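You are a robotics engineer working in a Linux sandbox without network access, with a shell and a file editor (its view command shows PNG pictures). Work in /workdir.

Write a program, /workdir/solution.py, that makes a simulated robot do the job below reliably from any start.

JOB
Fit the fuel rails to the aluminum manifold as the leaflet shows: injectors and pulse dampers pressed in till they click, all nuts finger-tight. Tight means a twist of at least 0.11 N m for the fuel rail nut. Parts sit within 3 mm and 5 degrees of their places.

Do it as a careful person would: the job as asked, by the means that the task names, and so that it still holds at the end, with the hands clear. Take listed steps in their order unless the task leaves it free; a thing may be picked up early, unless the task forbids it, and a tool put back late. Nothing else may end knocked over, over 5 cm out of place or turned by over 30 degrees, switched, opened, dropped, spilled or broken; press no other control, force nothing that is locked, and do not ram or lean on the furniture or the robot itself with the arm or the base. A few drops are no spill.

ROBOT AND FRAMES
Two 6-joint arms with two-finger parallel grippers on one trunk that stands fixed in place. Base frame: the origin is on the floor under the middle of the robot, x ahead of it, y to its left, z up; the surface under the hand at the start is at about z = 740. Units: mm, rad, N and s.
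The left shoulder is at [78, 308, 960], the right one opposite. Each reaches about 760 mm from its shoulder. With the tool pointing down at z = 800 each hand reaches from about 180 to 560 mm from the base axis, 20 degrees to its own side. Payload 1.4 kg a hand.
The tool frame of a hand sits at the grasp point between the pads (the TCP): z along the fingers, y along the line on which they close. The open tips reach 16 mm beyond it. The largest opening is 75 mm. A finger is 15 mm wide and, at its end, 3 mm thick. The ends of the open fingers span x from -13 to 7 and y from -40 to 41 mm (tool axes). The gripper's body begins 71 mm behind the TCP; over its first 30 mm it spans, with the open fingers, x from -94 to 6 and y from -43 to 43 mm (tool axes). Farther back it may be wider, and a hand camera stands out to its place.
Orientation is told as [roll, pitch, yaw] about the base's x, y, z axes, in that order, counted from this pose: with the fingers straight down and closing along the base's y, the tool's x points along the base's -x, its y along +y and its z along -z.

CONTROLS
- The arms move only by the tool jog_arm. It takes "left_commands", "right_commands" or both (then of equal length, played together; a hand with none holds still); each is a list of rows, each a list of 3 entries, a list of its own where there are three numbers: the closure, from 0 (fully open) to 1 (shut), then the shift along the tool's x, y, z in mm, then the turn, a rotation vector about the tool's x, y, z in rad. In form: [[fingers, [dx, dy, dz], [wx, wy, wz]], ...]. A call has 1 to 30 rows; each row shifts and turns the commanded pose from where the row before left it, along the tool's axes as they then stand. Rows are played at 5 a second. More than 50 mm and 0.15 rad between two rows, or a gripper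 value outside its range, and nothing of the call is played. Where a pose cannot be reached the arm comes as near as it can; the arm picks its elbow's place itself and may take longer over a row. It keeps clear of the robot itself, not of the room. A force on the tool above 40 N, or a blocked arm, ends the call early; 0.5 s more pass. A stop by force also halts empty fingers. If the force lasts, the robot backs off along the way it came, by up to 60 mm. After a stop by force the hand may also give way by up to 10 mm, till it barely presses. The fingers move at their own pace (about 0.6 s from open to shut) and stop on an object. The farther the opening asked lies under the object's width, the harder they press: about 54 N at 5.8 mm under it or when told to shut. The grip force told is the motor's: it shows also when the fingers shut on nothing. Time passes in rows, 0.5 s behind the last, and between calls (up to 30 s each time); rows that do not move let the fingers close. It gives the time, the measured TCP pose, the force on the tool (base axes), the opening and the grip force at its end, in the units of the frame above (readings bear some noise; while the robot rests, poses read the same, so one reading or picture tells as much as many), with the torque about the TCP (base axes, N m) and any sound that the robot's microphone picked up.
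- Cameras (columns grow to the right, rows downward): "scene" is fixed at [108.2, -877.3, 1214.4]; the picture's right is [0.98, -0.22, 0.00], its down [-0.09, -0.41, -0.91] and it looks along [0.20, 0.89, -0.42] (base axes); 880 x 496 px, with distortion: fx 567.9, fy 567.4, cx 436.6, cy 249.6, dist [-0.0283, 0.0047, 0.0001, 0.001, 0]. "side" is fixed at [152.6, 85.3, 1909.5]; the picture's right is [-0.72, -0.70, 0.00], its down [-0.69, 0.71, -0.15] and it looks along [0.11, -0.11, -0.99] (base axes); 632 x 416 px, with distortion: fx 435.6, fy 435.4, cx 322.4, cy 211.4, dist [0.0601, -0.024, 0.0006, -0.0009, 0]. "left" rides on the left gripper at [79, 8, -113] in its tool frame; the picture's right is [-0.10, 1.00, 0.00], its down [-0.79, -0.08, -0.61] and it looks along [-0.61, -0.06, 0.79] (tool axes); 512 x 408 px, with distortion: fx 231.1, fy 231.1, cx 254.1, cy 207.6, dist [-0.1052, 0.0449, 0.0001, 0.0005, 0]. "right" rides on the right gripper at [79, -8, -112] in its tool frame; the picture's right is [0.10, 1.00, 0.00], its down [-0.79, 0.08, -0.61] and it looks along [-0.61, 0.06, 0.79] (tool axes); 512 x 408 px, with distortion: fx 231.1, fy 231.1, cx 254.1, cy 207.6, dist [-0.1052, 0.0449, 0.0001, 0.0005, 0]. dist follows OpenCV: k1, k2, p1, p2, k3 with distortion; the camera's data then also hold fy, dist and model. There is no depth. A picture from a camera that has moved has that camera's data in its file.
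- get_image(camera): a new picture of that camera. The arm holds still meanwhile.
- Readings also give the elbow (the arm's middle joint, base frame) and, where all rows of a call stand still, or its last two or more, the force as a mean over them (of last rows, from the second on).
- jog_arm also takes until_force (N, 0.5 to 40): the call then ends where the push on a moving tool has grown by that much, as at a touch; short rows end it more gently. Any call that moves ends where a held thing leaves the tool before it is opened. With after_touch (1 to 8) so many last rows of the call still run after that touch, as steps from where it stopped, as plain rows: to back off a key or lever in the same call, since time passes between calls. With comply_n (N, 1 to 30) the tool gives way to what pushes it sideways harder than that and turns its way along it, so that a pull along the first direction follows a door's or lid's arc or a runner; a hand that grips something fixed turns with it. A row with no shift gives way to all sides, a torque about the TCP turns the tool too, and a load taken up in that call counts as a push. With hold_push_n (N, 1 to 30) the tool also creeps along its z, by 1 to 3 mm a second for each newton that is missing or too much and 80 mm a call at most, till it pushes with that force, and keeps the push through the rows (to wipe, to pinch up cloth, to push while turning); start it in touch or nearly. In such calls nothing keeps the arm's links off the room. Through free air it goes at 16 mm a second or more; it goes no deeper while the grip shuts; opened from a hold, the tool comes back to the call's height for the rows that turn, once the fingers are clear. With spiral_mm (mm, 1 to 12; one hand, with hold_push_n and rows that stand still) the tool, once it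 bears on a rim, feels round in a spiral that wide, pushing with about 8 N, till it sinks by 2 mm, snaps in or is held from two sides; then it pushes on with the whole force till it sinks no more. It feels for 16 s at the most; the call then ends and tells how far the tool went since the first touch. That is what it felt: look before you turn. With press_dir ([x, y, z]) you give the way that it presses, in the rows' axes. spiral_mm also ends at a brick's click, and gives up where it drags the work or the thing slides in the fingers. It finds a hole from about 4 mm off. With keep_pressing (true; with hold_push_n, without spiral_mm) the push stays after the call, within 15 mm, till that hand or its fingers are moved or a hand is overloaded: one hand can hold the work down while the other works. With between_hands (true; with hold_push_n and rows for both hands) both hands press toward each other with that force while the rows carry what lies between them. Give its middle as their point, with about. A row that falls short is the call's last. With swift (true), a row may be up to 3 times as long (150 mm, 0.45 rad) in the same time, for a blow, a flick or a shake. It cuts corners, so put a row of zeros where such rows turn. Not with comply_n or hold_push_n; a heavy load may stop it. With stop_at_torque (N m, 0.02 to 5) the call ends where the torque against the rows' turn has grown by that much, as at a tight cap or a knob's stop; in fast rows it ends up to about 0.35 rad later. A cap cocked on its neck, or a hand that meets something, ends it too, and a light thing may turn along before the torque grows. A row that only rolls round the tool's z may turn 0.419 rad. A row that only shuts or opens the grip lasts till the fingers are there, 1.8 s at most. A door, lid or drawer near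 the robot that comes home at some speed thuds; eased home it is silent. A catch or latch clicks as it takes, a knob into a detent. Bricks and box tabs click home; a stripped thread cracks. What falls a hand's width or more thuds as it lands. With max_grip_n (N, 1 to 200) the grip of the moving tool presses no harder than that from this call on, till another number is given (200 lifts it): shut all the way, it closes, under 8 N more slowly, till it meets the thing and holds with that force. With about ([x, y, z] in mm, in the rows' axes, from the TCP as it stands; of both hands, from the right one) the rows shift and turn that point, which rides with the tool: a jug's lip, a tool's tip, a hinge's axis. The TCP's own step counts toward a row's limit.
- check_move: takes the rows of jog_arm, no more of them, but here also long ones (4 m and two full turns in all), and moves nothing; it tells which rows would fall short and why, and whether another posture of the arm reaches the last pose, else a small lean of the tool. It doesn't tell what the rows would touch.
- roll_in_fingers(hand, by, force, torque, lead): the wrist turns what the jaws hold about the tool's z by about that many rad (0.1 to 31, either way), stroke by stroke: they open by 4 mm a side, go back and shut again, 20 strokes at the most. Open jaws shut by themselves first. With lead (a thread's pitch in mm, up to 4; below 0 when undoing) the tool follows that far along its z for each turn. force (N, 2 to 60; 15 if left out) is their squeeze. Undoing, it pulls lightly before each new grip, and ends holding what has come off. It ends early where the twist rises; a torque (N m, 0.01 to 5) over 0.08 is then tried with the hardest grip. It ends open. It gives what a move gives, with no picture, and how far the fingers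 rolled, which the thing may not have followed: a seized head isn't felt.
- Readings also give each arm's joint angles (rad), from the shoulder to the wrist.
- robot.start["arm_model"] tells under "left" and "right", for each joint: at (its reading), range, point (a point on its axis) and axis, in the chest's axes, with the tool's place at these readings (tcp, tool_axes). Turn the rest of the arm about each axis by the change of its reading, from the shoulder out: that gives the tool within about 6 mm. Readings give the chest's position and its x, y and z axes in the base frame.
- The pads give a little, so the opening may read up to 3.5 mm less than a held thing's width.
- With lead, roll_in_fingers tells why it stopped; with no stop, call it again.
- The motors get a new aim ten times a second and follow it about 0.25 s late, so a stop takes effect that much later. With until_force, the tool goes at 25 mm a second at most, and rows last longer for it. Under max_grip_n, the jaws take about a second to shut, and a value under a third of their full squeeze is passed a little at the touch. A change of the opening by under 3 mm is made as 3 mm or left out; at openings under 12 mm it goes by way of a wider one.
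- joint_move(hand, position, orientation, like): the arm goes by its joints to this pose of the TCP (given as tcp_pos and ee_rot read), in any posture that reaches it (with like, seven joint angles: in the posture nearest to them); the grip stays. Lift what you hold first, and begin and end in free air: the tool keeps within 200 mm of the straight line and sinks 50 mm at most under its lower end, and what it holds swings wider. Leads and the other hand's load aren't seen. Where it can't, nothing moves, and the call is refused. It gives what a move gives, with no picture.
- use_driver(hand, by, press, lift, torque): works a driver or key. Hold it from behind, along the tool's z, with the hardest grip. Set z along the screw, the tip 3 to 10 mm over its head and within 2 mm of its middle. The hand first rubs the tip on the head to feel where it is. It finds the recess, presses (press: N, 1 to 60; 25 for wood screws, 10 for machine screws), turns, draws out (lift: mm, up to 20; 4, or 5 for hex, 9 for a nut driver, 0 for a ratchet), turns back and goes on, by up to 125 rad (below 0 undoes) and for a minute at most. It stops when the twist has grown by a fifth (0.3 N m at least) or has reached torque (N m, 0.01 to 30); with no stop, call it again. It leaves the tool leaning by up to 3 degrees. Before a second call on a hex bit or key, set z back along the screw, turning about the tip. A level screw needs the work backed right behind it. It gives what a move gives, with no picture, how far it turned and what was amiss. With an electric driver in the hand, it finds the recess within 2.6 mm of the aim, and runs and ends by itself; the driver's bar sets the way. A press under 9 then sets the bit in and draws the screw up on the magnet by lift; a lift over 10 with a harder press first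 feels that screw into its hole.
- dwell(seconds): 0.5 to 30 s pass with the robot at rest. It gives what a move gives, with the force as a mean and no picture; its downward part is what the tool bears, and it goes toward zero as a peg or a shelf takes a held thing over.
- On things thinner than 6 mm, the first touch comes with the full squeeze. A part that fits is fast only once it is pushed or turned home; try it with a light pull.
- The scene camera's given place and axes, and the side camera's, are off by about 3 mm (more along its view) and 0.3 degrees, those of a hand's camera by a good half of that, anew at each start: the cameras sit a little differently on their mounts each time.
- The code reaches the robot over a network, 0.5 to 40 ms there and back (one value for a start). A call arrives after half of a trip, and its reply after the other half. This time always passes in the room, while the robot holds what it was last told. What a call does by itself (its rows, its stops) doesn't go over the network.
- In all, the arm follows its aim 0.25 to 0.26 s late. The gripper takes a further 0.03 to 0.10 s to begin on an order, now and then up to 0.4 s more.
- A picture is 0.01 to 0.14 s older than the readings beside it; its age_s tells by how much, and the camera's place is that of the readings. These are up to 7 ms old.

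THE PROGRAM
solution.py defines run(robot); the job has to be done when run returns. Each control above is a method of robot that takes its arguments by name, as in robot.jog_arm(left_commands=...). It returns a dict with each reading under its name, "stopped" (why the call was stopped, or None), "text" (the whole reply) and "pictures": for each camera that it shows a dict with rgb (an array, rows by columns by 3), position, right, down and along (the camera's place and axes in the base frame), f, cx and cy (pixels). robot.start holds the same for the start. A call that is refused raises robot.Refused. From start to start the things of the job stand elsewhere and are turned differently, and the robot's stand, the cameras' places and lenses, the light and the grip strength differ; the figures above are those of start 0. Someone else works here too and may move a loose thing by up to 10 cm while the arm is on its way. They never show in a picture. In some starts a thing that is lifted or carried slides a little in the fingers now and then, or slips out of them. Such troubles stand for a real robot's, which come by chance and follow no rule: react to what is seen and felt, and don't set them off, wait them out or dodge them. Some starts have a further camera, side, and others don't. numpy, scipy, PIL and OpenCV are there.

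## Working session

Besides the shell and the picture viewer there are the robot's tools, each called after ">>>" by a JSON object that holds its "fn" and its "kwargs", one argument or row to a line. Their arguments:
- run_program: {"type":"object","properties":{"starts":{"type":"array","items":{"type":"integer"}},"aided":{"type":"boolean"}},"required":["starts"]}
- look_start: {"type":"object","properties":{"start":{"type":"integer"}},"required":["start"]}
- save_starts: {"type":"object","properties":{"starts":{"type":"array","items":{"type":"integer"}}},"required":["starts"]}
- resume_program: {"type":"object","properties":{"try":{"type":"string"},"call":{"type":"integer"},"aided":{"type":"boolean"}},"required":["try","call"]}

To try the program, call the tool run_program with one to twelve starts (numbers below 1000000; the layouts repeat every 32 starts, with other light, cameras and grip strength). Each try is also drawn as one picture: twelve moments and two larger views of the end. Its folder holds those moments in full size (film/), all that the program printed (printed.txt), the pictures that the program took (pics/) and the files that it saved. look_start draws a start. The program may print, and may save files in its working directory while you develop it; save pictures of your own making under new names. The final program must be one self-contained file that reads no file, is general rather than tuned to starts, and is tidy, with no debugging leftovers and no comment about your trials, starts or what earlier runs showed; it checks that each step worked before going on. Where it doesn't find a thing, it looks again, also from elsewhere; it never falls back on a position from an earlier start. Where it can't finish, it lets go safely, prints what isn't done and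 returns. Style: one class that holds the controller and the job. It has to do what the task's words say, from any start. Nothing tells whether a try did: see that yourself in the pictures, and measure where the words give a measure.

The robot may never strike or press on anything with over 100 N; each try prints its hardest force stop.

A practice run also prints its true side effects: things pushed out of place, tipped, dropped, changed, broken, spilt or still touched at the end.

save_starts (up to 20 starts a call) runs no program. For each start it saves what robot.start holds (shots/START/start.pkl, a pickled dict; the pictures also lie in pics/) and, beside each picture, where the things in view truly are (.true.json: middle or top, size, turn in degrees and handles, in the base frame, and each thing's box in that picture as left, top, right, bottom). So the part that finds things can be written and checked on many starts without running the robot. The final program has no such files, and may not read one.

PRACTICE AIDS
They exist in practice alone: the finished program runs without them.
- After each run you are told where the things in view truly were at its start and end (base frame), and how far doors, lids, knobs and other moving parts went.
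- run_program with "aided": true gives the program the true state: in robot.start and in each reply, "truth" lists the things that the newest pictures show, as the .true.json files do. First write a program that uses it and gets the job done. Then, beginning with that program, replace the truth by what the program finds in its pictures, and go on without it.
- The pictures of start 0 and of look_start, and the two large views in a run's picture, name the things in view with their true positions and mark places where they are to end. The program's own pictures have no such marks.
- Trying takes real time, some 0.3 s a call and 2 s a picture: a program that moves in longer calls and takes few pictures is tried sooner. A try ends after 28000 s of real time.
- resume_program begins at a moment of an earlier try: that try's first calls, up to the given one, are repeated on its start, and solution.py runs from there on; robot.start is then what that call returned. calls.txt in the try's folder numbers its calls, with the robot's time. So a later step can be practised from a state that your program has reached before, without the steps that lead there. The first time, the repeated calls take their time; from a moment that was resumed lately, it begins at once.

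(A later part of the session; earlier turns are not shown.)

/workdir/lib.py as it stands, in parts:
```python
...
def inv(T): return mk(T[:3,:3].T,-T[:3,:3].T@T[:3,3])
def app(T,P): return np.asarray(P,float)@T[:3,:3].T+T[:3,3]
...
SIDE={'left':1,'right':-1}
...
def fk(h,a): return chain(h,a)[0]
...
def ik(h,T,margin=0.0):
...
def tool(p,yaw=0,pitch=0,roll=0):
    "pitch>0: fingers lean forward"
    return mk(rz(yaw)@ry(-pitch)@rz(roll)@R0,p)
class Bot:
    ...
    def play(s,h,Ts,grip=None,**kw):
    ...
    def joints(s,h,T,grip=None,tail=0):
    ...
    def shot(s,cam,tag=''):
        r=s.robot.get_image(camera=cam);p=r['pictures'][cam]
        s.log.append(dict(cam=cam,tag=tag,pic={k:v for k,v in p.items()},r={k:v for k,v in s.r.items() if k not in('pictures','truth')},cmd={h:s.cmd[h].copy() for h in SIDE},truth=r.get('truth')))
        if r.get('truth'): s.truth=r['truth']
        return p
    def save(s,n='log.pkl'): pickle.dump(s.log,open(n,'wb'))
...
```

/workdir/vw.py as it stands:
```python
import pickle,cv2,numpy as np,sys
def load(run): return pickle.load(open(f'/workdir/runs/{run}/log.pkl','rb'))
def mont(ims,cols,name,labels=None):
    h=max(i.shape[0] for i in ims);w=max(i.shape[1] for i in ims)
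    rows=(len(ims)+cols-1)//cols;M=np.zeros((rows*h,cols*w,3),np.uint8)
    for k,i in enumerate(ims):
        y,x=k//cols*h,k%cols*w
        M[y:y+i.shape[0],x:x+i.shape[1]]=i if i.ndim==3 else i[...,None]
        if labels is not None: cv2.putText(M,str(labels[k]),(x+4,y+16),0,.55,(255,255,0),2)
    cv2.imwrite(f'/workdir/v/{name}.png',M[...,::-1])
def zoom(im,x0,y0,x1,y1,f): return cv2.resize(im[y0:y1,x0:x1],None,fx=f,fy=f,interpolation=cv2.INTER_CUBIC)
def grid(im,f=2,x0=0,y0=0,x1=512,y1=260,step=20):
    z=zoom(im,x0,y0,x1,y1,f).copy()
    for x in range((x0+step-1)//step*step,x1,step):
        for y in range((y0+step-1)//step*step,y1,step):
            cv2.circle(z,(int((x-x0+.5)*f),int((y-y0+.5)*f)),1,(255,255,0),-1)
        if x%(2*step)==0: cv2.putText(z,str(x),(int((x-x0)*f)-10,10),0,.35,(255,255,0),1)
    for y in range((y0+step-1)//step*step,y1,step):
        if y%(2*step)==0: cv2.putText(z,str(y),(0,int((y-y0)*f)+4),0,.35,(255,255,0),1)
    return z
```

```bash
mkdir -p /workdir/src; cd /workdir; cat > src/a_geometry.py <<'E'
"""Fits the fuel rails to the manifold in the order of the leaflet."""
import itertools
from types import SimpleNamespace as Record

import cv2
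import numpy as np
from scipy.spatial import ConvexHull
from scipy.spatial.transform import Rotation

# ---------------------------------------------------------------------------
# Rigid motions: poses are 4 x 4 matrices, in mm and rad
# ---------------------------------------------------------------------------

X, Y, Z = np.eye(3)


def unit(v):
    v = np.asarray(v, float)
    return v / np.maximum(np.linalg.norm(v, axis=-1, keepdims=True), 1e-12)


def pose(axes=np.eye(3), at=(0, 0, 0)):
    T = np.eye(4)
    T[:3, :3], T[:3, 3] = axes, at
    return T


def shift(*at):
    return pose(at=at if len(at) == 3 else at[0])


def turn(vector, about=(0, 0, 0)):
    """The rotation by a rotation vector about a point."""
    R = cv2.Rodrigues(np.asarray(vector, float))[0]
    return pose(R, about - R @ about)


def turn_of(T):
    return Rotation.from_matrix(T[:3, :3]).as_rotvec()


def inverse(T):
    return pose(T[:3, :3].T, -T[:3, :3].T @ T[:3, 3])


def apply(T, points):
    return np.asarray(points, float) @ T[:3, :3].T + T[:3, 3]


def nudged(T, step):
    """T shifted by step[:3] and turned about its origin by step[3:], in outer axes."""
    return shift(step[:3]) @ turn(step[3:], T[:3, 3]) @ T


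def difference(A, B):
    """The step that nudges B onto A."""
    return np.r_[A[:3, 3] - B[:3, 3], turn_of(A @ inverse(B))]


def angle_between(a, b):
    return np.arccos(np.clip(unit(a) @ unit(b), -1, 1))


def swing(a, b, about=(0, 0, 0)):
    """The shortest rotation that takes direction a to direction b."""
    axis = np.cross(a, b)
    if np.linalg.norm(axis) < 1e-9:
        axis = np.cross(a, X if abs(unit(a)[0]) < 0.9 else Y)
    return turn(unit(axis) * angle_between(a, b), about)


def wrap(angle):
    return (angle + np.pi) % (2 * np.pi) - np.pi


def heading(v):
    return np.arctan2(v[1], v[0])


# ---------------------------------------------------------------------------
# Bodies: unions of painted convex solids, used for seeing and for keeping clear
# ---------------------------------------------------------------------------

PAINTS = {
    "wood": (160, 122, 82), "alloy": (120, 120, 124), "hole": (28, 26, 26),
    "black": (42, 40, 42), "teal": (35, 125, 125), "steel": (160, 152, 150),
    "red": (150, 30, 30), "brass": (150, 110, 28), "seal": (110, 45, 30),
    "robot": (48, 46, 46), "paper": (190, 180, 175),
}
PAINT = {name: index for index, name in enumerate(PAINTS)}


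def solid(paint, points):
    """The convex hull of points, with its planes and the edges between them."""
    hull = ConvexHull(np.asarray(points, float))
    _, first, face = np.unique(hull.equations.round(4) + 0.0, axis=0, return_index=True, return_inverse=True)
    edges = {}
    for i, (corners, others) in enumerate(zip(hull.simplices, hull.neighbors)):
        for k, j in enumerate(others):
            if i < j and face[i] != face[j]:
                edges[tuple(np.delete(corners, k))] = hull.equations[[i, j], :3]
    corners = hull.points[hull.vertices]
    middle = (corners.min(0) + corners.max(0)) / 2
    return Record(paint=PAINT[paint], corners=corners, planes=hull.equations[first], middle=middle,
                  radius=np.linalg.norm(corners - middle, axis=1).max(),
                  edges=hull.points[list(edges)], normals=np.array(list(edges.values())))


def lathe(paint, profile, place=np.eye(4), sides=24):
    """A round solid from a convex profile of (height, radius) pairs."""
    a = 2 * np.pi * np.arange(sides) / sides
    return solid(paint, apply(place, np.vstack([np.c_[r * np.cos(a), r * np.sin(a), np.full(sides, z)]
                                                for z, r in profile])))


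def rod(paint, radius, low, high, place=np.eye(4), sides=24):
    return lathe(paint, [(low, radius), (high, radius)], place, sides)


def slab(paint, half_x, half_y, low, high, corner=0.0, place=np.eye(4)):
    """A box whose upright edges are rounded."""
    arc = [(np.cos(a), np.sin(a)) for a in np.linspace(0, np.pi / 2, 5 if corner else 1)]
    return solid(paint, apply(place, [(sx * (half_x - corner + corner * c), sy * (half_y - corner + corner * s), z)
                                      for sx in (-1, 1) for sy in (-1, 1) for c, s in arc for z in (low, high)]))


def body(solids, spacing=2.0):
    """Solids joined, with points spread along their edges."""
    points, tangents, normals, owners, lengths = [], [], [], [], []
    for index, s in enumerate(solids):
        for (a, b), pair in zip(s.edges, s.normals):
            length = np.linalg.norm(b - a)
            count = int(length / spacing + 0.7)
            for k in range(max(count, length > 0.6)):
                points.append(a + (b - a) * (k + 0.5) / max(count, 1))
                tangents.append((b - a) / length)
                normals.append(pair)
                owners.append(index)
                lengths.append(length / max(count, 1))
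    corners = np.vstack([s.corners for s in solids])
    middle = (corners.min(0) + corners.max(0)) / 2
    return Record(solids=solids, points=np.array(points), tangents=np.array(tangents), normals=np.array(normals),
                  paints=np.array([solids[i].paint for i in owners]), lengths=np.array(lengths),
                  middles=np.array([s.middle for s in solids]), radii=np.array([s.radius for s in solids]),
                  corners=corners, middle=middle, radius=np.linalg.norm(corners - middle, axis=1).max())


def cast(origin, directions, scene):
    """Distance, paint and scene index of what each ray meets first; the bare bench is index -1."""
    depth = np.full(len(directions), np.inf)
    paint = np.full(len(directions), PAINT["wood"])
    owner = np.full(len(directions), -1)
    for index, (shape, T) in enumerate(scene):
        eye = apply(inverse(T), origin)
        rays = directions @ T[:3, :3]
        to_body = shape.middle - eye
        near = np.flatnonzero(to_body @ to_body - np.maximum(rays @ to_body, 0) ** 2 < shape.radius ** 2)
        if not len(near):
            continue
        to_solids = shape.middles - eye
        crossing = (to_solids ** 2).sum(1) - np.maximum(rays[near] @ to_solids.T, 0) ** 2 < shape.radii ** 2
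        for k in np.flatnonzero(crossing.any(0)):
            s, rows = shape.solids[k], near[crossing[:, k]]
            slope = rays[rows] @ s.planes[:, :3].T + 1e-12
            reach = -(s.planes[:, :3] @ eye + s.planes[:, 3]) / slope
            enter = np.where(slope < 0, reach, -np.inf).max(1)
            leave = np.where(slope > 0, reach, np.inf).min(1)
            hit = (enter < leave) & (enter > 0) & (enter < depth[rows])
            depth[rows[hit]], paint[rows[hit]], owner[rows[hit]] = enter[hit], s.paint, index
    return depth, paint, owner


def clearance(points, scene, horizon=40.0):
    """A lower bound of each point's distance from the scene, capped at the horizon."""
    gap = np.full(len(points), horizon)
    for shape, T in scene:
        near = np.flatnonzero(((points - apply(T, shape.middle)) ** 2).sum(1) < (shape.radius + horizon) ** 2)
        if not len(near):
            continue
        local = apply(inverse(T), points[near])
        apart = (local ** 2).sum(1)[:, None] - 2 * local @ shape.middles.T + (shape.middles ** 2).sum(1)
        close = apart < (shape.radii + horizon) ** 2
        for k in np.flatnonzero(close.any(0)):
            planes, rows = shape.solids[k].planes, close[:, k]
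            distance = (local[rows] @ planes[:, :3].T + planes[:, 3]).max(1)
            gap[near[rows]] = np.minimum(gap[near[rows]], distance)
    return gap

E
cat > src/c_vision.py <<'E'

# ---------------------------------------------------------------------------
# Seeing: bodies are fitted to pictures by their painted outlines
# ---------------------------------------------------------------------------

TINTS = np.log(np.array(list(PAINTS.values())) + 10.0)
GREY = np.full((3, 3), 1 / 3)
TINT_METRIC = GREY / 0.55 ** 2 + (np.eye(3) - GREY) / 0.13 ** 2


def view_of(picture):
    """A picture with its camera; the pose's axes are right, down and along."""
    u, _, v = np.linalg.svd(np.array([picture["right"], picture["down"], picture["along"]], float).T)
    return Record(image=cv2.GaussianBlur(picture["rgb"].astype(np.float32), (0, 0), 0.6),
                  pose=pose(u @ v, picture["position"]), dist=np.array(picture.get("dist", np.zeros(5)), float),
                  focal=np.array([picture["f"], picture.get("fy", picture["f"])]),
                  centre=np.array([picture["cx"], picture["cy"]]), size=np.array(picture["rgb"].shape[1::-1]),
                  own=[])


def project(view, points):
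    """Pixels of points; those behind or far beside the camera land far outside the picture."""
    local = apply(inverse(view.pose), points)
    x, y = np.moveaxis(local[..., :2] / np.maximum(local[..., 2:], 1e-3), -1, 0)
    r = np.minimum(x * x + y * y, 3.0)
    k1, k2, p1, p2, k3 = view.dist
    gain = 1 + r * (k1 + r * (k2 + r * k3))
    xy = np.where(r < 3.0, x * y, 0)
    warped = np.stack([x * gain + 2 * p1 * xy + p2 * (r + 2 * np.minimum(x * x, 3)),
                       y * gain + 2 * p2 * xy + p1 * (r + 2 * np.minimum(y * y, 3))], -1)
    return np.clip(warped * view.focal + view.centre, -2e4, 2e4)


def rays_of(view, pixels):
    K = np.array([[view.focal[0], 0, view.centre[0]], [0, view.focal[1], view.centre[1]], [0, 0, 1]])
    flat = cv2.undistortPointsIter(np.asarray(pixels, float).reshape(-1, 1, 2), K, view.dist, None, None,
                                   (cv2.TERM_CRITERIA_COUNT, 12, 0)).reshape(-1, 2)
    return unit(np.c_[flat, np.ones(len(flat))] @ view.pose[:3, :3].T)


def on_level(view, pixels, height):
    """Where the pixels' rays cross a level plane."""
    rays = rays_of(view, pixels)
    return view.pose[:3, 3] + rays * (height - view.pose[2, 3]) / np.minimum(rays[:, 2:], -1e-3)


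def inside(view, pixels, border=2.0):
    return ((pixels > border) & (pixels < view.size - 1 - border)).all(-1)


def sample(image, pixels):
    pixels = pixels.astype(np.float32)
    return cv2.remap(image, pixels[..., 0], pixels[..., 1], cv2.INTER_LINEAR, borderMode=cv2.BORDER_REPLICATE)


def in_sight(view):
    """What rides with the camera, as part of a scene."""
    return [(shape, view.pose @ T) for shape, T in view.own]


def outline(view, shape, T, scene=(), most=700):
    """The visible points of a body where its paint meets another, with the colour step expected there."""
    eye = view.pose[:3, 3]
    facing = np.einsum("nkj,nj->nk", shape.normals, apply(inverse(T), eye) - shape.points) > 0
    rows = np.flatnonzero(facing[:, 0] != facing[:, 1])
    rows = rows[inside(view, project(view, apply(T, shape.points[rows])))]
    rows = rows[np.linspace(0, len(rows) - 1, min(len(rows), 3 * most)).astype(int)]
    points = apply(T, shape.points[rows])
    distance = np.linalg.norm(points - eye, axis=1)
    outward = unit(np.cross(shape.tangents[rows] @ T[:3, :3].T, points - eye))
    outward *= np.sign((outward * (shape.normals[rows].sum(1) @ T[:3, :3].T)).sum(1))[:, None]
    step = outward * (0.9 * distance / view.focal[0])[:, None]
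    depth, paint, owner = cast(eye, unit(np.vstack([points - step, points + step]) - eye),
                               [(shape, T), *scene, *in_sight(view)])
    n = len(rows)
    pixels = project(view, points)
    span = np.linalg.norm(project(view, points + 0.1 * shape.tangents[rows] @ T[:3, :3].T) - pixels, axis=1) * 10
    keep = ((owner[:n] == 0) & (paint[:n] == shape.paints[rows]) & (depth[:n] > distance - 7)
            & (depth[n:] > distance - 7) & (np.abs(TINTS[paint[n:]] - TINTS[paint[:n]]).max(1) > 0.25))
    keep = np.flatnonzero(keep)
    keep = keep[np.linspace(0, len(keep) - 1, min(len(keep), most)).astype(int)]
    expected = TINTS[paint[n:][keep]] - TINTS[paint[:n][keep]]
    filters = expected @ TINT_METRIC
    filters /= (filters * expected).sum(1, keepdims=True)
    return Record(rows=rows[keep], points=shape.points[rows[keep]], outward=outward[keep] @ T[:3, :3],
                  filters=filters, weights=np.minimum(shape.lengths[rows] * span / 2.5, 1.0)[keep])


def find_edges(view, edge, T, reach):
    """For each outline point the nearest strong colour step across it: its offset in pixels and its strength."""
    points = apply(T, edge.points)
    pixels = project(view, points)
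    normal = unit(project(view, points + 0.1 * edge.outward @ T[:3, :3].T) - pixels)
    pitch = 0.5 if reach <= 6 else 1.0
    along = np.arange(-reach - 1.5, reach + 1.51, pitch)
    profile = sample(view.image, pixels[:, None] + normal[:, None] * along[:, None]) + 10
    level = (profile / profile.mean(1, keepdims=True) * edge.filters[:, None]).sum(2)
    width = int(2 / pitch)
    rise = level[:, width:] - level[:, :-width]
    offsets = (along[width:] + along[:-width]) / 2
    left, mid, right = rise[:, :-2], rise[:, 1:-1], rise[:, 2:]
    merit = np.where((mid >= left) & (mid > right), np.minimum(mid, 0.7), 0)
    merit = merit * np.exp(-0.5 * (offsets[1:-1] / (0.75 * reach)) ** 2)
    rows, best = np.arange(len(merit)), merit.argmax(1)
    a, b, c = left[rows, best], mid[rows, best], right[rows, best]
    offset = offsets[1:-1][best] + pitch * np.clip((c - a) / np.maximum(2 * (2 * b - a - c), 1e-6), -0.5, 0.5)
    strength = np.clip((b - 0.1) / 0.25, 0, 1) * (merit[rows, best] > 0)
    return Record(normal=normal, target=pixels + normal * offset[:, None], offset=offset, strength=strength)


def slopes(view, points, normal, centre):
    """How far the points move along their normals, in pixels, as the body is nudged about centre."""
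    pixels = project(view, points)
    by_shift = np.stack([((project(view, points + 0.05 * e) - pixels) * normal).sum(1) for e in (X, Y, Z)], 1) * 20
    return np.c_[by_shift, np.cross(points - centre, by_shift)]


def stiffness(sigma_shift, sigma_turn, axes=np.eye(3)):
    """The information matrix of a pose known to these spreads along and about the given axes."""
    A = np.kron(np.eye(2), axes)
    return A @ np.diag(1 / np.r_[np.ones(3) * sigma_shift, np.ones(3) * sigma_turn] ** 2) @ A.T


def fit(views, shape, T, prior, scene=(), reaches=(8, 5, 3, 2), mean=None, most=500):
    """Moves a body from T till its outline lies on the pictures' edges; prior ties it to mean.

    The score is the share of the visible outline that is found within about a pixel.
    """
    mean = T if mean is None else mean
    seen = np.zeros((6, 6))
    for reach in reaches:
        edges = [(view, outline(view, shape, T, scene, most)) for view in views]
        edges = [(view, edge, find_edges(view, edge, T, reach)) for view, edge in edges if len(edge.points) > 3]
        if not edges:
            return Record(pose=T, score=0.0, count=0.0, seen=seen, scores=[])
        for scale in (reach / 2, reach / 3, reach / 4):
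            seen, pull, shares = np.zeros((6, 6)), np.zeros(6), []
            for view, edge, found in edges:
                points = apply(T, edge.points)
                miss = ((found.target - project(view, points)) * found.normal).sum(1)
                J = slopes(view, points, found.normal, T[:3, 3])
                weight = edge.weights * found.strength / (1 + (miss / scale) ** 2) ** 2 / (2 * scale) ** 2
                seen += J.T @ (J * weight[:, None])
                pull += J.T @ (weight * miss)
                shares.append((edge.weights @ (found.strength * np.exp(-0.5 * (miss / 0.9) ** 2)), edge.weights.sum()))
            T = nudged(T, np.linalg.solve(seen + prior, pull - prior @ difference(T, mean)))
    matched, count = np.sum(shares, axis=0)
    return Record(pose=T, score=matched / count, count=count, seen=seen, scores=[m / c for m, c in shares])

E
cat > build.py <<'E'
import glob,sys
src=''.join(open(f).read() for f in sorted(glob.glob('/workdir/src/*.py')))
open('/workdir/core.py','w').write(src)
E
cat > dev.py <<'E'
import subprocess,pickle,sys,time
exec(open('/workdir/build.py').read())
from core import *
from vw import *
np.set_printoptions(precision=2,suppress=True,linewidth=170)
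def draw(view,items,scene=(),f=2,box=None,col=(255,255,0),raw=None):
    x0,y0,x1,y1=box or (0,0,*view.size)
    im=zoom(np.clip(view.image if raw is None else raw,0,255).astype(np.uint8),x0,y0,x1,y1,f).copy()
    for k,(shape,T) in enumerate(items):
        e=outline(view,shape,T,[*scene,*[it for j,it in enumerate(items) if j!=k]],3000)
        for u in (project(view,apply(T,e.points))-[x0,y0]+.5)*f-.5:
            cv2.circle(im,(int(u[0]*16),int(u[1]*16)),8,col,-1,cv2.LINE_AA,4)
    return im
def around(view,P,r):
    u=project(view,P);x=int(np.clip(u[0]-r,0,view.size[0]-2*r));y=int(np.clip(u[1]-r,0,view.size[1]-2*r));return (x,y,x+2*r,y+2*r)
E
cat > man0.py <<'E'
from dev import *
import lib
P0=dict(px=81.5,py=142,pt=8,pr=12,hx=64,hy=127,hr=4.2,fx=41,fy=120.5,fz=54,fr=12,ox=19.5,oa=14.5,ob=27,orr=8,bx=64,bz=27,bh=6.5,sx=88,pz=56,pr2=8.5,sr=3.5,sz=104,tr=4,fo=14,tl=12,so=44,oo=88)
def man(p,sp=3):
    p=Record(**p);S=[slab('alloy',p.px,p.py,0,p.pt,p.pr),slab('alloy',p.fx,p.fy,p.fz-7,p.fz,p.fr)]
    for a in (-1,1):
        for k in (-1,0,1):
            at=shift(a*p.ox,k*p.oo,0);S+=[slab('alloy',18,31,p.pt,p.fz-7,10,at),slab('hole',p.oa,p.ob,p.fz-.1,p.fz+.05,p.orr,at)]
            at=shift(a*p.bx,k*88,0);S+=[rod('alloy',12.5,p.pt,p.bz,at),rod('hole',p.bh,p.bz-.1,p.bz+.05,at)]
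        for k in (-1,1):
            at=shift(a*p.sx,k*p.so,0)
            S+=[rod('alloy',p.fo,0,p.pt,at),lathe('alloy',[(p.pt,12),(p.pt+12,p.pr2)],at),rod('alloy',p.pr2,p.pt,p.pz,at),rod('black',p.sr,p.pz,p.sz-p.tl,at),lathe('black',[(p.sz-p.tl,p.tr),(p.sz-1.5,p.tr),(p.sz,p.tr-1.5)],at),
                rod('hole',p.hr,p.pt-.1,p.pt+.05,shift(a*p.hx,k*p.hy,0))]
    return body(S,sp)
if __name__=='__main__':
    L=load('005_start0');M=man(P0);print(len(M.points))
    ims=[];out={}
    for i in range(21):
        v=view_of(L[i]['pic']);t=time.time();best=None
        for dz in (0,12):
          for dx,dy in ((0,0),(10,0),(-10,0),(0,12),(0,-12)):
            T=shift(404+dx,38+dy,745+dz)@turn(Z*.05)
            r=fit([v],M,T,stiffness(15,.06),reaches=(20,14,10,8,5,3,2),most=400)
            if best is None or r.score>best.score: best=r
        r=best;print(i,round(r.score,2),round(r.count),r.pose[:3,3],np.degrees(turn_of(r.pose)),round(time.time()-t,2))
        out[i]=r;ims.append(draw(v,[(M,r.pose)],f=1.5,box=(0,0,450,290)))
    pickle.dump(out,open('man_poses.pkl','wb'))
    mont([ims[i] for i in (0,2,4,7,9,12,13,14,20)],3,'a')
E
python3 man0.py
```

```text
Traceback (most recent call last):
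  File "/workdir/man0.py", line 16, in <module>
    L=load('005_start0');M=man(P0);print(len(M.points))
                           ~~~^^^^
  File "/workdir/man0.py", line 14, in man
    return body(S,sp)
  File "/workdir/core.py", line 134, in body
    for k in range(max(count, length > 0.6)):
             ~~~~~^^^^^^^^^^^^^^^^^^^^^^^^^^
TypeError: 'numpy.bool' object cannot be interpreted as an integer
```

View /workdir/v/a.png

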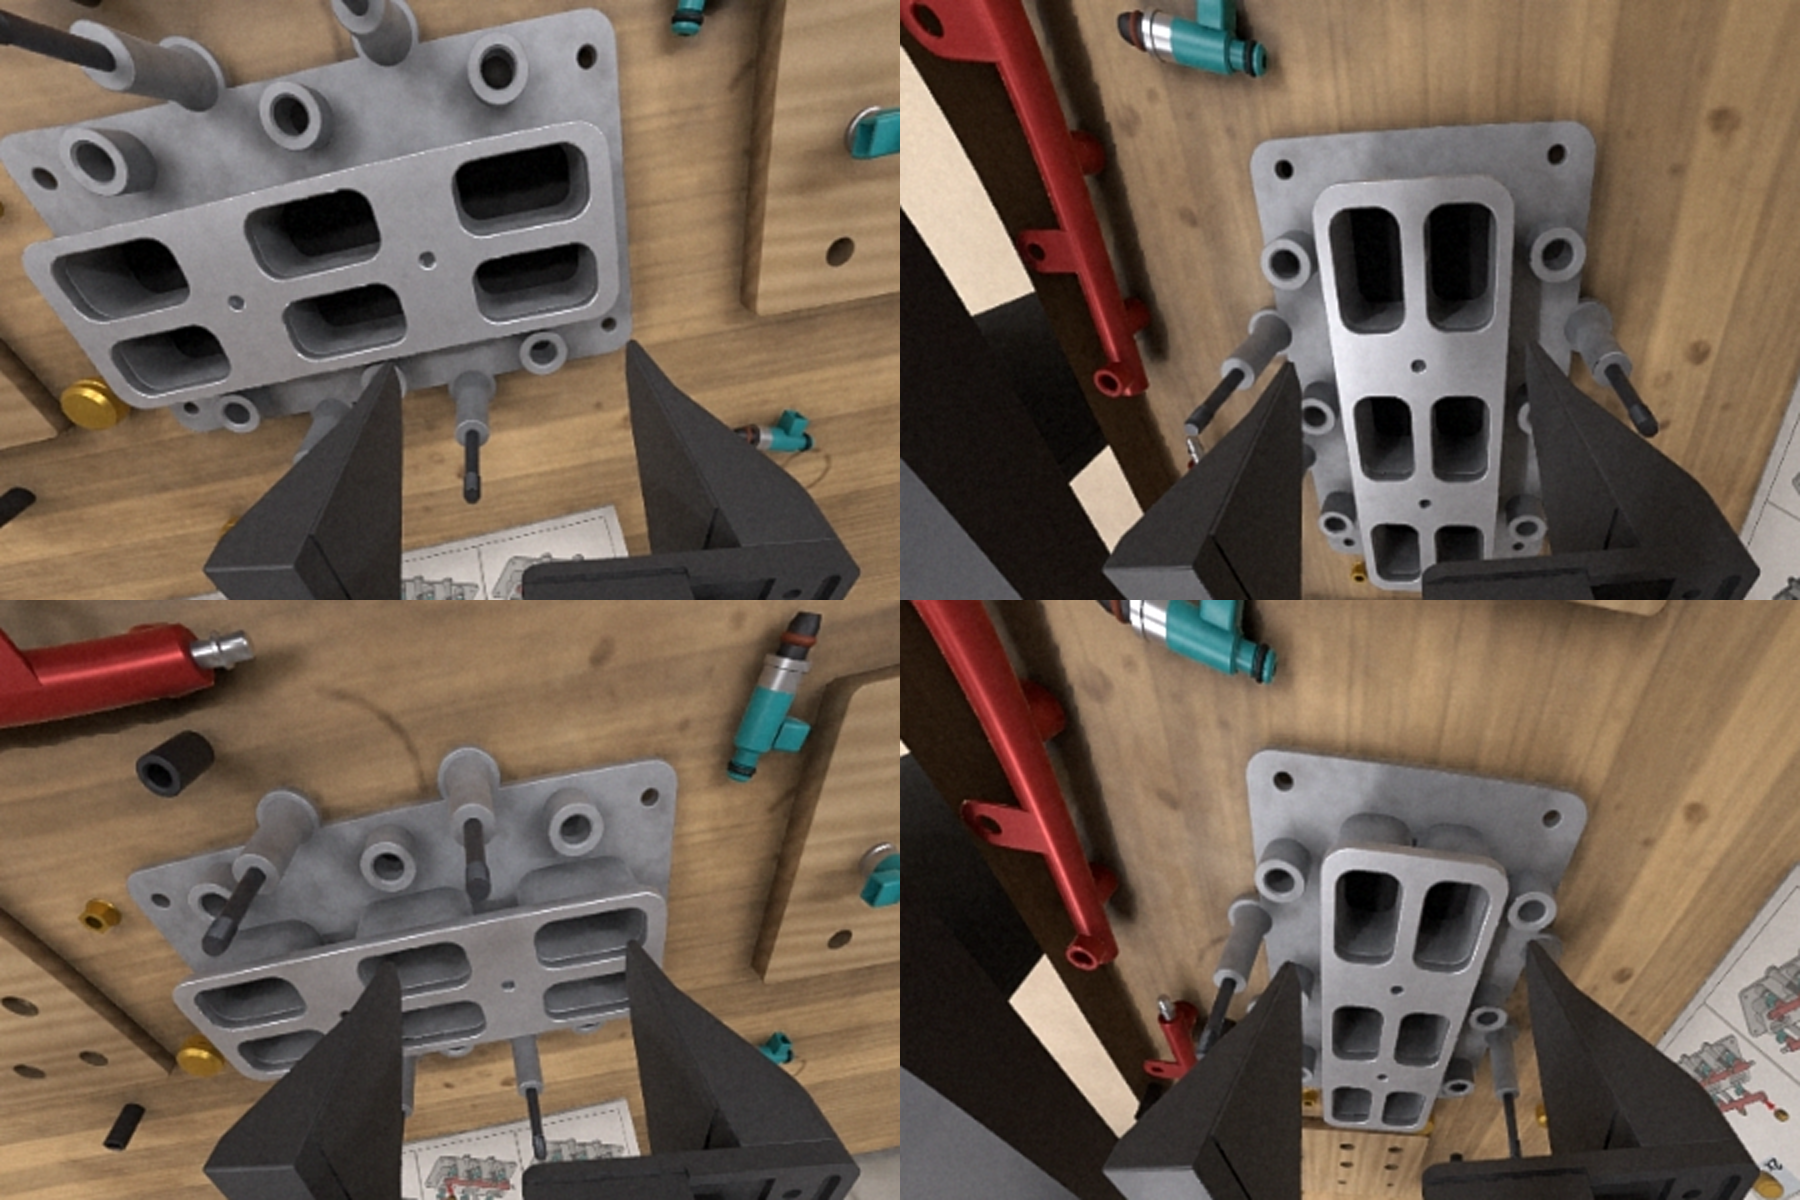

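```bash
cd /workdir; python3 - <<'E'
s=open('src/a_geometry.py').read()
s=s.replace("""            count = int(length / spacing + 0.7)
            for k in range(max(count, length > 0.6)):
                points.append(a + (b - a) * (k + 0.5) / max(count, 1))""","""            count = max(int(length / spacing + 0.7), int(length > 0.6))
            for k in range(count):
                points.append(a + (b - a) * (k + 0.5) / count)""").replace("lengths.append(length / max(count, 1))","lengths.append(length / count)")
open('src/a_geometry.py','w').write(s)
E
export OMP_NUM_THREADS=1; python3 man0.py
```

```text
10876
0 0.54 289 [394.08  42.69 752.68] [-0.35  1.87  1.96] 0.64
1 0.62 310 [398.59  44.89 752.08] [-0.24  1.47  2.05] 0.57
2 0.57 335 [394.    48.32 754.08] [0.29 2.1  1.48] 0.58
3 0.48 316 [390.55  44.44 747.73] [-0.51  1.93  1.95] 0.56
4 0.49 323 [388.47  47.68 747.13] [-0.62  2.56  1.74] 0.56
5 0.42 268 [394.79  42.54 749.59] [0.31 1.11 1.72] 0.57
6 0.71 305 [403.08  26.46 750.46] [-4.56 -2.8   3.47] 0.58
7 0.64 338 [410.98  32.15 751.53] [-3.79 -3.68  3.45] 0.59
8 0.68 334 [407.53  24.77 748.76] [-4.62 -3.46  3.33] 0.55
9 0.57 292 [406.16  31.19 753.78] [-4.07 -3.21  2.96] 0.58
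10 0.65 303 [400.91  26.63 750.46] [-4.67 -2.55  3.25] 0.59
11 0.56 326 [406.7   29.11 752.8 ] [-4.66 -3.04  3.23] 0.58
12 0.69 329 [409.5   28.74 753.33] [-4.39 -3.6   3.43] 0.59
13 0.59 300 [403.89  28.62 761.23] [-5.01 -2.86  2.42] 0.55
14 0.54 314 [400.39  25.69 758.01] [-5.32 -2.15  2.88] 0.62
15 0.51 256 [412.44  39.81 759.84] [-3.89 -3.49  2.86] 0.62
16 0.72 335 [415.63  24.23 750.87] [-4.3  -4.15  3.09] 0.55
17 0.53 305 [410.83  26.85 748.53] [-4.24 -3.33  2.93] 0.62
18 0.72 337 [420.29  29.09 753.19] [-4.24 -4.37  3.12] 0.45
19 0.78 147 [421.85  20.95 757.14] [-5.   -4.48  2.5 ] 0.26
20 0.72 284 [416.71  27.34 751.05] [-4.91 -4.2   2.93] 0.43
```

View /workdir/v/a.png

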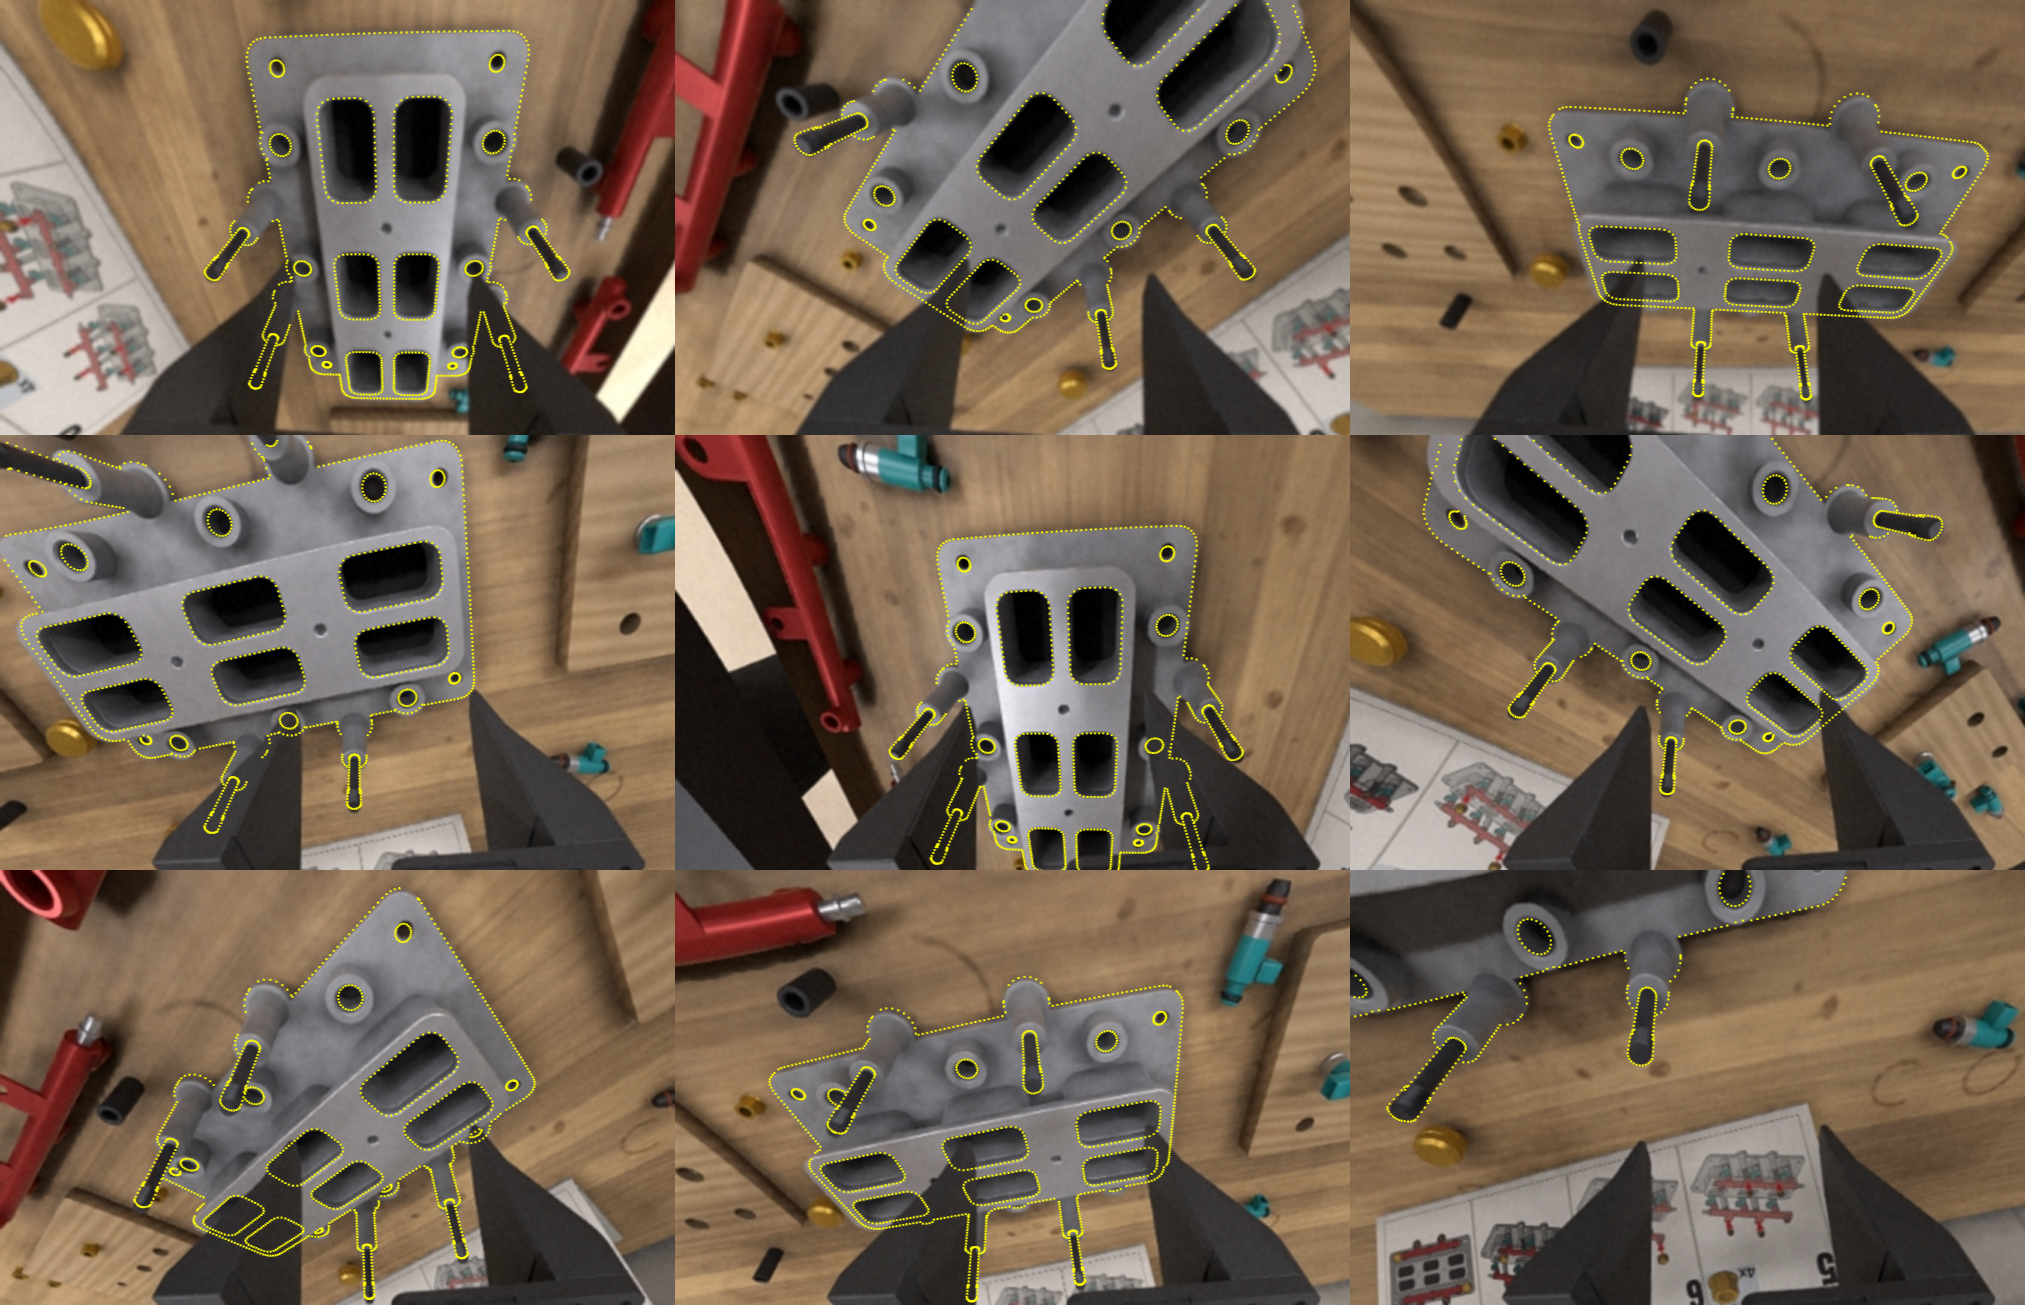

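```bash
cd /workdir; sed -i 's/paints=np.array(\[solids\[i\].paint for i in owners\]), lengths=np.array(lengths),/owners=np.array(owners), paints=np.array([solids[i].paint for i in owners]), lengths=np.array(lengths),/' src/a_geometry.py
cat >> dev.py <<'E'
def calibrate(make,P,free,groups,iters=5,reaches=(4,3,2,2,2),sig=2.0,verbose=True):
    """groups: list of Record(views,pose,prior,scene); refines shape parameters and each group's pose."""
    P=dict(P);P00=dict(P)
    for g in groups: g.mean=getattr(g,'mean',g.pose)
    for it in range(iters):
        reach=reaches[min(it,len(reaches)-1)];B=make(P);alt=[make({**P,k:P[k]+.05}).solids for k in free];n=len(free)
        H=np.eye(n)/sig**2;b=-np.array([P[k]-P00[k] for k in free])/sig**2;sc=[]
        for g in groups:
            r=fit(g.views,B,g.pose,g.prior,getattr(g,'scene',()),reaches=(reach,reach),mean=g.mean,most=1200);g.pose=r.pose;g.score=r.score;sc.append(r.score)
            A=np.zeros((6+n,6+n));c=np.zeros(6+n);A[:6,:6]=g.prior;c[:6]=-g.prior@difference(g.pose,g.mean)
            for v in g.views:
                e=outline(v,B,g.pose,getattr(g,'scene',()),1200)
                if len(e.rows)<4: continue
                f=find_edges(v,e,g.pose,reach);J=slopes(v,apply(g.pose,e.points),f.normal,g.pose[:3,3]);own=B.owners[e.rows]
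                gain=(J[:,:3]*(e.outward@g.pose[:3,:3].T)).sum(1);Js=np.zeros((len(own),n))
                for s in set(own):
                    m=own==s;h0=(e.outward[m]@B.solids[s].corners.T).max(1)
                    for k in range(n): Js[m,k]=((e.outward[m]@alt[k][s].corners.T).max(1)-h0)/.05*gain[m]
                J=np.c_[J,Js];w=e.weights*f.strength/(1+(f.offset/(reach/3))**2)**2
                A+=J.T@(J*w[:,None]);c+=J.T@(w*f.offset)
            K=A[6:,:6]@np.linalg.inv(A[:6,:6]);H+=A[6:,6:]-K@A[:6,6:];b+=c[6:]-K@c[:6]
        d=np.linalg.solve(H,b)*1.3
        for k,x in zip(free,d): P[k]+=x
        if verbose: print('score',round(np.mean(sc),3),'step',round(np.abs(d).max(),2))
    sd=np.sqrt(np.diag(np.linalg.inv(H)))
    print(' '.join(f'{k}={P[k]:.2f}({s:.2f})' for k,s in zip(free,sd)))
    return P
E
cat > solution.py <<'E'
import sys; sys.path.insert(0,'/workdir')
from lib import *
def run(robot):
    sys.stdout=open('out.txt','w')
    b=Bot(robot);rng=np.random.default_rng(1)
    c=np.array([404,38,790.])
    def go(h,T,tag,cams=None):
        if b.joints(h,T,tail=1) is None: return
        if 'out of reach' in b.r['text']:
            print(h,T[:3,3],ik(h,T),[x for x in b.r['text'].split('\n') if 'out of reach' in x]);b.cmd[h]=b.T(h)
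        for cam in cams or [h]: b.shot(cam,tag)
    for h in ('right','left'):
        s=SIDE[h];n=0
        while n<40:
            p=c+[rng.uniform(-90,90),rng.uniform(-40,170)*s,rng.uniform(120,220)]
            T=tool(p,rng.uniform(-1.6,.6)*s,rng.uniform(0,1.),rng.uniform(-2,2))
            a=ik(h,T,.05)
            if a is None: continue
            C=T@b.mount[h];x=app(inv(C),c)
            if x[2]<100 or abs(x[0]/x[2])>.6 or not -.7<x[1]/x[2]<-.1 or C[0,3]<250 or C[2,3]<930 or app(T,[-94,0,-71])[2]<930: continue
            go(h,T,'cal');n+=1
        # small steps back and forth in each joint
        T=tool(c+[0,s*90,130],-s*.7,.3);go(h,T,'cal');a=ik(h,T)
        for j in range(6):
            for d in (.06,0,-.06,0):
                e=np.zeros(6);e[j]=d;go(h,fk(h,a+e),f'j{j}')
        go(h,tool([330,s*330,950]),'home')
    # the right hand in front of the left camera
    go('right',tool([400,-50,900],.6,.2),'r',['right'])
    for p,yaw,pit,roll in [([390,130,930],-1.5,1.,0),([340,110,930],-1.1,1.,0),([420,120,900],-1.5,1.1,0)]:
        go('left',tool(p,yaw,pit,roll),'grip',['left'])
    for roll in (-1.5,-.7,0,.7,1.5):
        go('right',tool([410,-30,900],.6,.2,roll),'grip',['right','left','scene'])
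    go('right',tool([410,-30,900],.6,.2,0),'grip',['right'])
    for g in (.3,.6,.8,1):
        b.play('right',[b.cmd['right']]*3,g);b.shot('right','close');b.shot('left','close')
    b.save()
E
```

```text
(no output)
```

>>> {"fn": "run_program", "kwargs": {
  "starts": [0]
}}

```text
start 0: the program ran to its end; ended at 332 s after 306 calls; force stops 0; side effects: none; picture: runs/007_start0/film.png
truly, at the start (base frame, mm): rail spacer middle [225.0, -273.0, 758.0], turned 24.0 degrees; rail spacer middle [182.0, -139.0, 758.0], turned -68.0 degrees; rail spacer middle [273.0, -24.0, 758.0], turned 93.0 degrees; rail spacer middle [511.0, -248.0, 758.0], turned 125.0 degrees; fuel rail middle [210.0, 196.0, 761.0], turned -94.0 degrees; fuel rail middle [230.0, -103.0, 761.0], turned -90.0 degrees; fuel injector middle [480.0, 485.0, 749.0], turned -16.0 degrees; fuel injector middle [571.0, 298.0, 749.0], turned 160.0 degrees; fuel injector middle [303.0, 241.0, 749.0], turned 75.0 degrees; fuel injector middle [385.0, 305.0, 780.0], turned -90.0 degrees; fuel injector middle [278.0, 370.0, 749.0], turned -32.0 degrees; fuel injector middle [370.0, 472.0, 749.0], turned -8.0 degrees; fuel rail nut middle [280.0, -394.0, 745.0], turned -89.0 degrees; fuel rail nut middle [319.0, -246.0, 761.0], turned -76.0 degrees; fuel rail nut middle [314.0, -395.0, 745.0], turned -66.0 degrees; fuel rail nut middle [337.0, -125.0, 745.0], turned -96.0 degrees
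truly, at the end (base frame, mm): rail spacer middle [225.0, -273.0, 758.0], turned 24.0 degrees; rail spacer middle [182.0, -139.0, 758.0], turned -68.0 degrees; rail spacer middle [273.0, -24.0, 758.0], turned 93.0 degrees; rail spacer middle [511.0, -248.0, 758.0], turned 125.0 degrees; fuel rail middle [210.0, 196.0, 761.0], turned -94.0 degrees; fuel rail middle [230.0, -103.0, 761.0], turned -90.0 degrees; fuel injector middle [480.0, 485.0, 749.0], turned -16.0 degrees; fuel injector middle [571.0, 298.0, 749.0], turned 160.0 degrees; fuel injector middle [303.0, 241.0, 749.0], turned 75.0 degrees; fuel injector middle [385.0, 305.0, 780.0], turned -90.0 degrees; fuel injector middle [278.0, 370.0, 749.0], turned -32.0 degrees; fuel injector middle [370.0, 472.0, 749.0], turned -8.0 degrees; fuel rail nut middle [280.0, -394.0, 745.0], turned -89.0 degrees; fuel rail nut middle [319.0, -246.0, 761.0], turned -76.0 degrees; fuel rail nut middle [314.0, -395.0, 745.0], turned -66.0 degrees; fuel rail nut middle [337.0, -125.0, 745.0], turned -96.0 degrees
```

```bash
cd /workdir; cat runs/007_start0/out.txt; export OMP_NUM_THREADS=1; cat > man1.py <<'E'
from man0 import *
L=load('005_start0');R=pickle.load(open('man_poses.pkl','rb'))
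G=[Record(views=[view_of(L[i]['pic'])],pose=R[i].pose,prior=stiffness(30,.2)) for i in range(21)]
P=calibrate(man,P0,[k for k in P0 if k not in('oo',)],G,6)
pickle.dump(P,open('manP.pkl','wb'))
E
time python3 man1.py
python3 -c "
from vw import *
L=load('007_start0')
idx=[i for i,l in enumerate(L) if l['tag'] in('grip','close') and l['cam']=='left'];print(idx,len(L))
mont([L[i]['pic']['rgb'] for i in idx],4,'a',idx)
"
```

```text
score 0.609 step 5.55
score 0.748 step 1.49
score 0.757 step 0.37
score 0.759 step 0.27
score 0.76 step 0.21
score 0.76 step 0.18
px=82.04(0.06) py=142.56(0.08) pt=3.68(0.22) pr=13.55(0.21) hx=64.47(0.08) hy=129.07(0.09) hr=4.29(0.05) fx=41.00(0.12) fy=125.07(0.09) fz=48.68(0.19) fr=13.51(0.36) ox=19.55(0.02) oa=14.56(0.02) ob=27.32(0.04) orr=9.44(0.13) bx=64.59(0.05) bz=24.69(0.19) bh=7.28(0.03) sx=87.89(0.05) pz=54.61(0.21) pr2=8.74(0.04) sr=3.39(0.03) sz=102.72(0.23) tr=3.76(0.03) fo=14.67(0.06) tl=13.44(0.34) so=43.97(0.03)
[133, 134, 135, 137, 140, 143, 146, 149, 153, 155, 157, 159] 160
real	0m27.651s
user	0m26.518s
sys	0m0.213s
```

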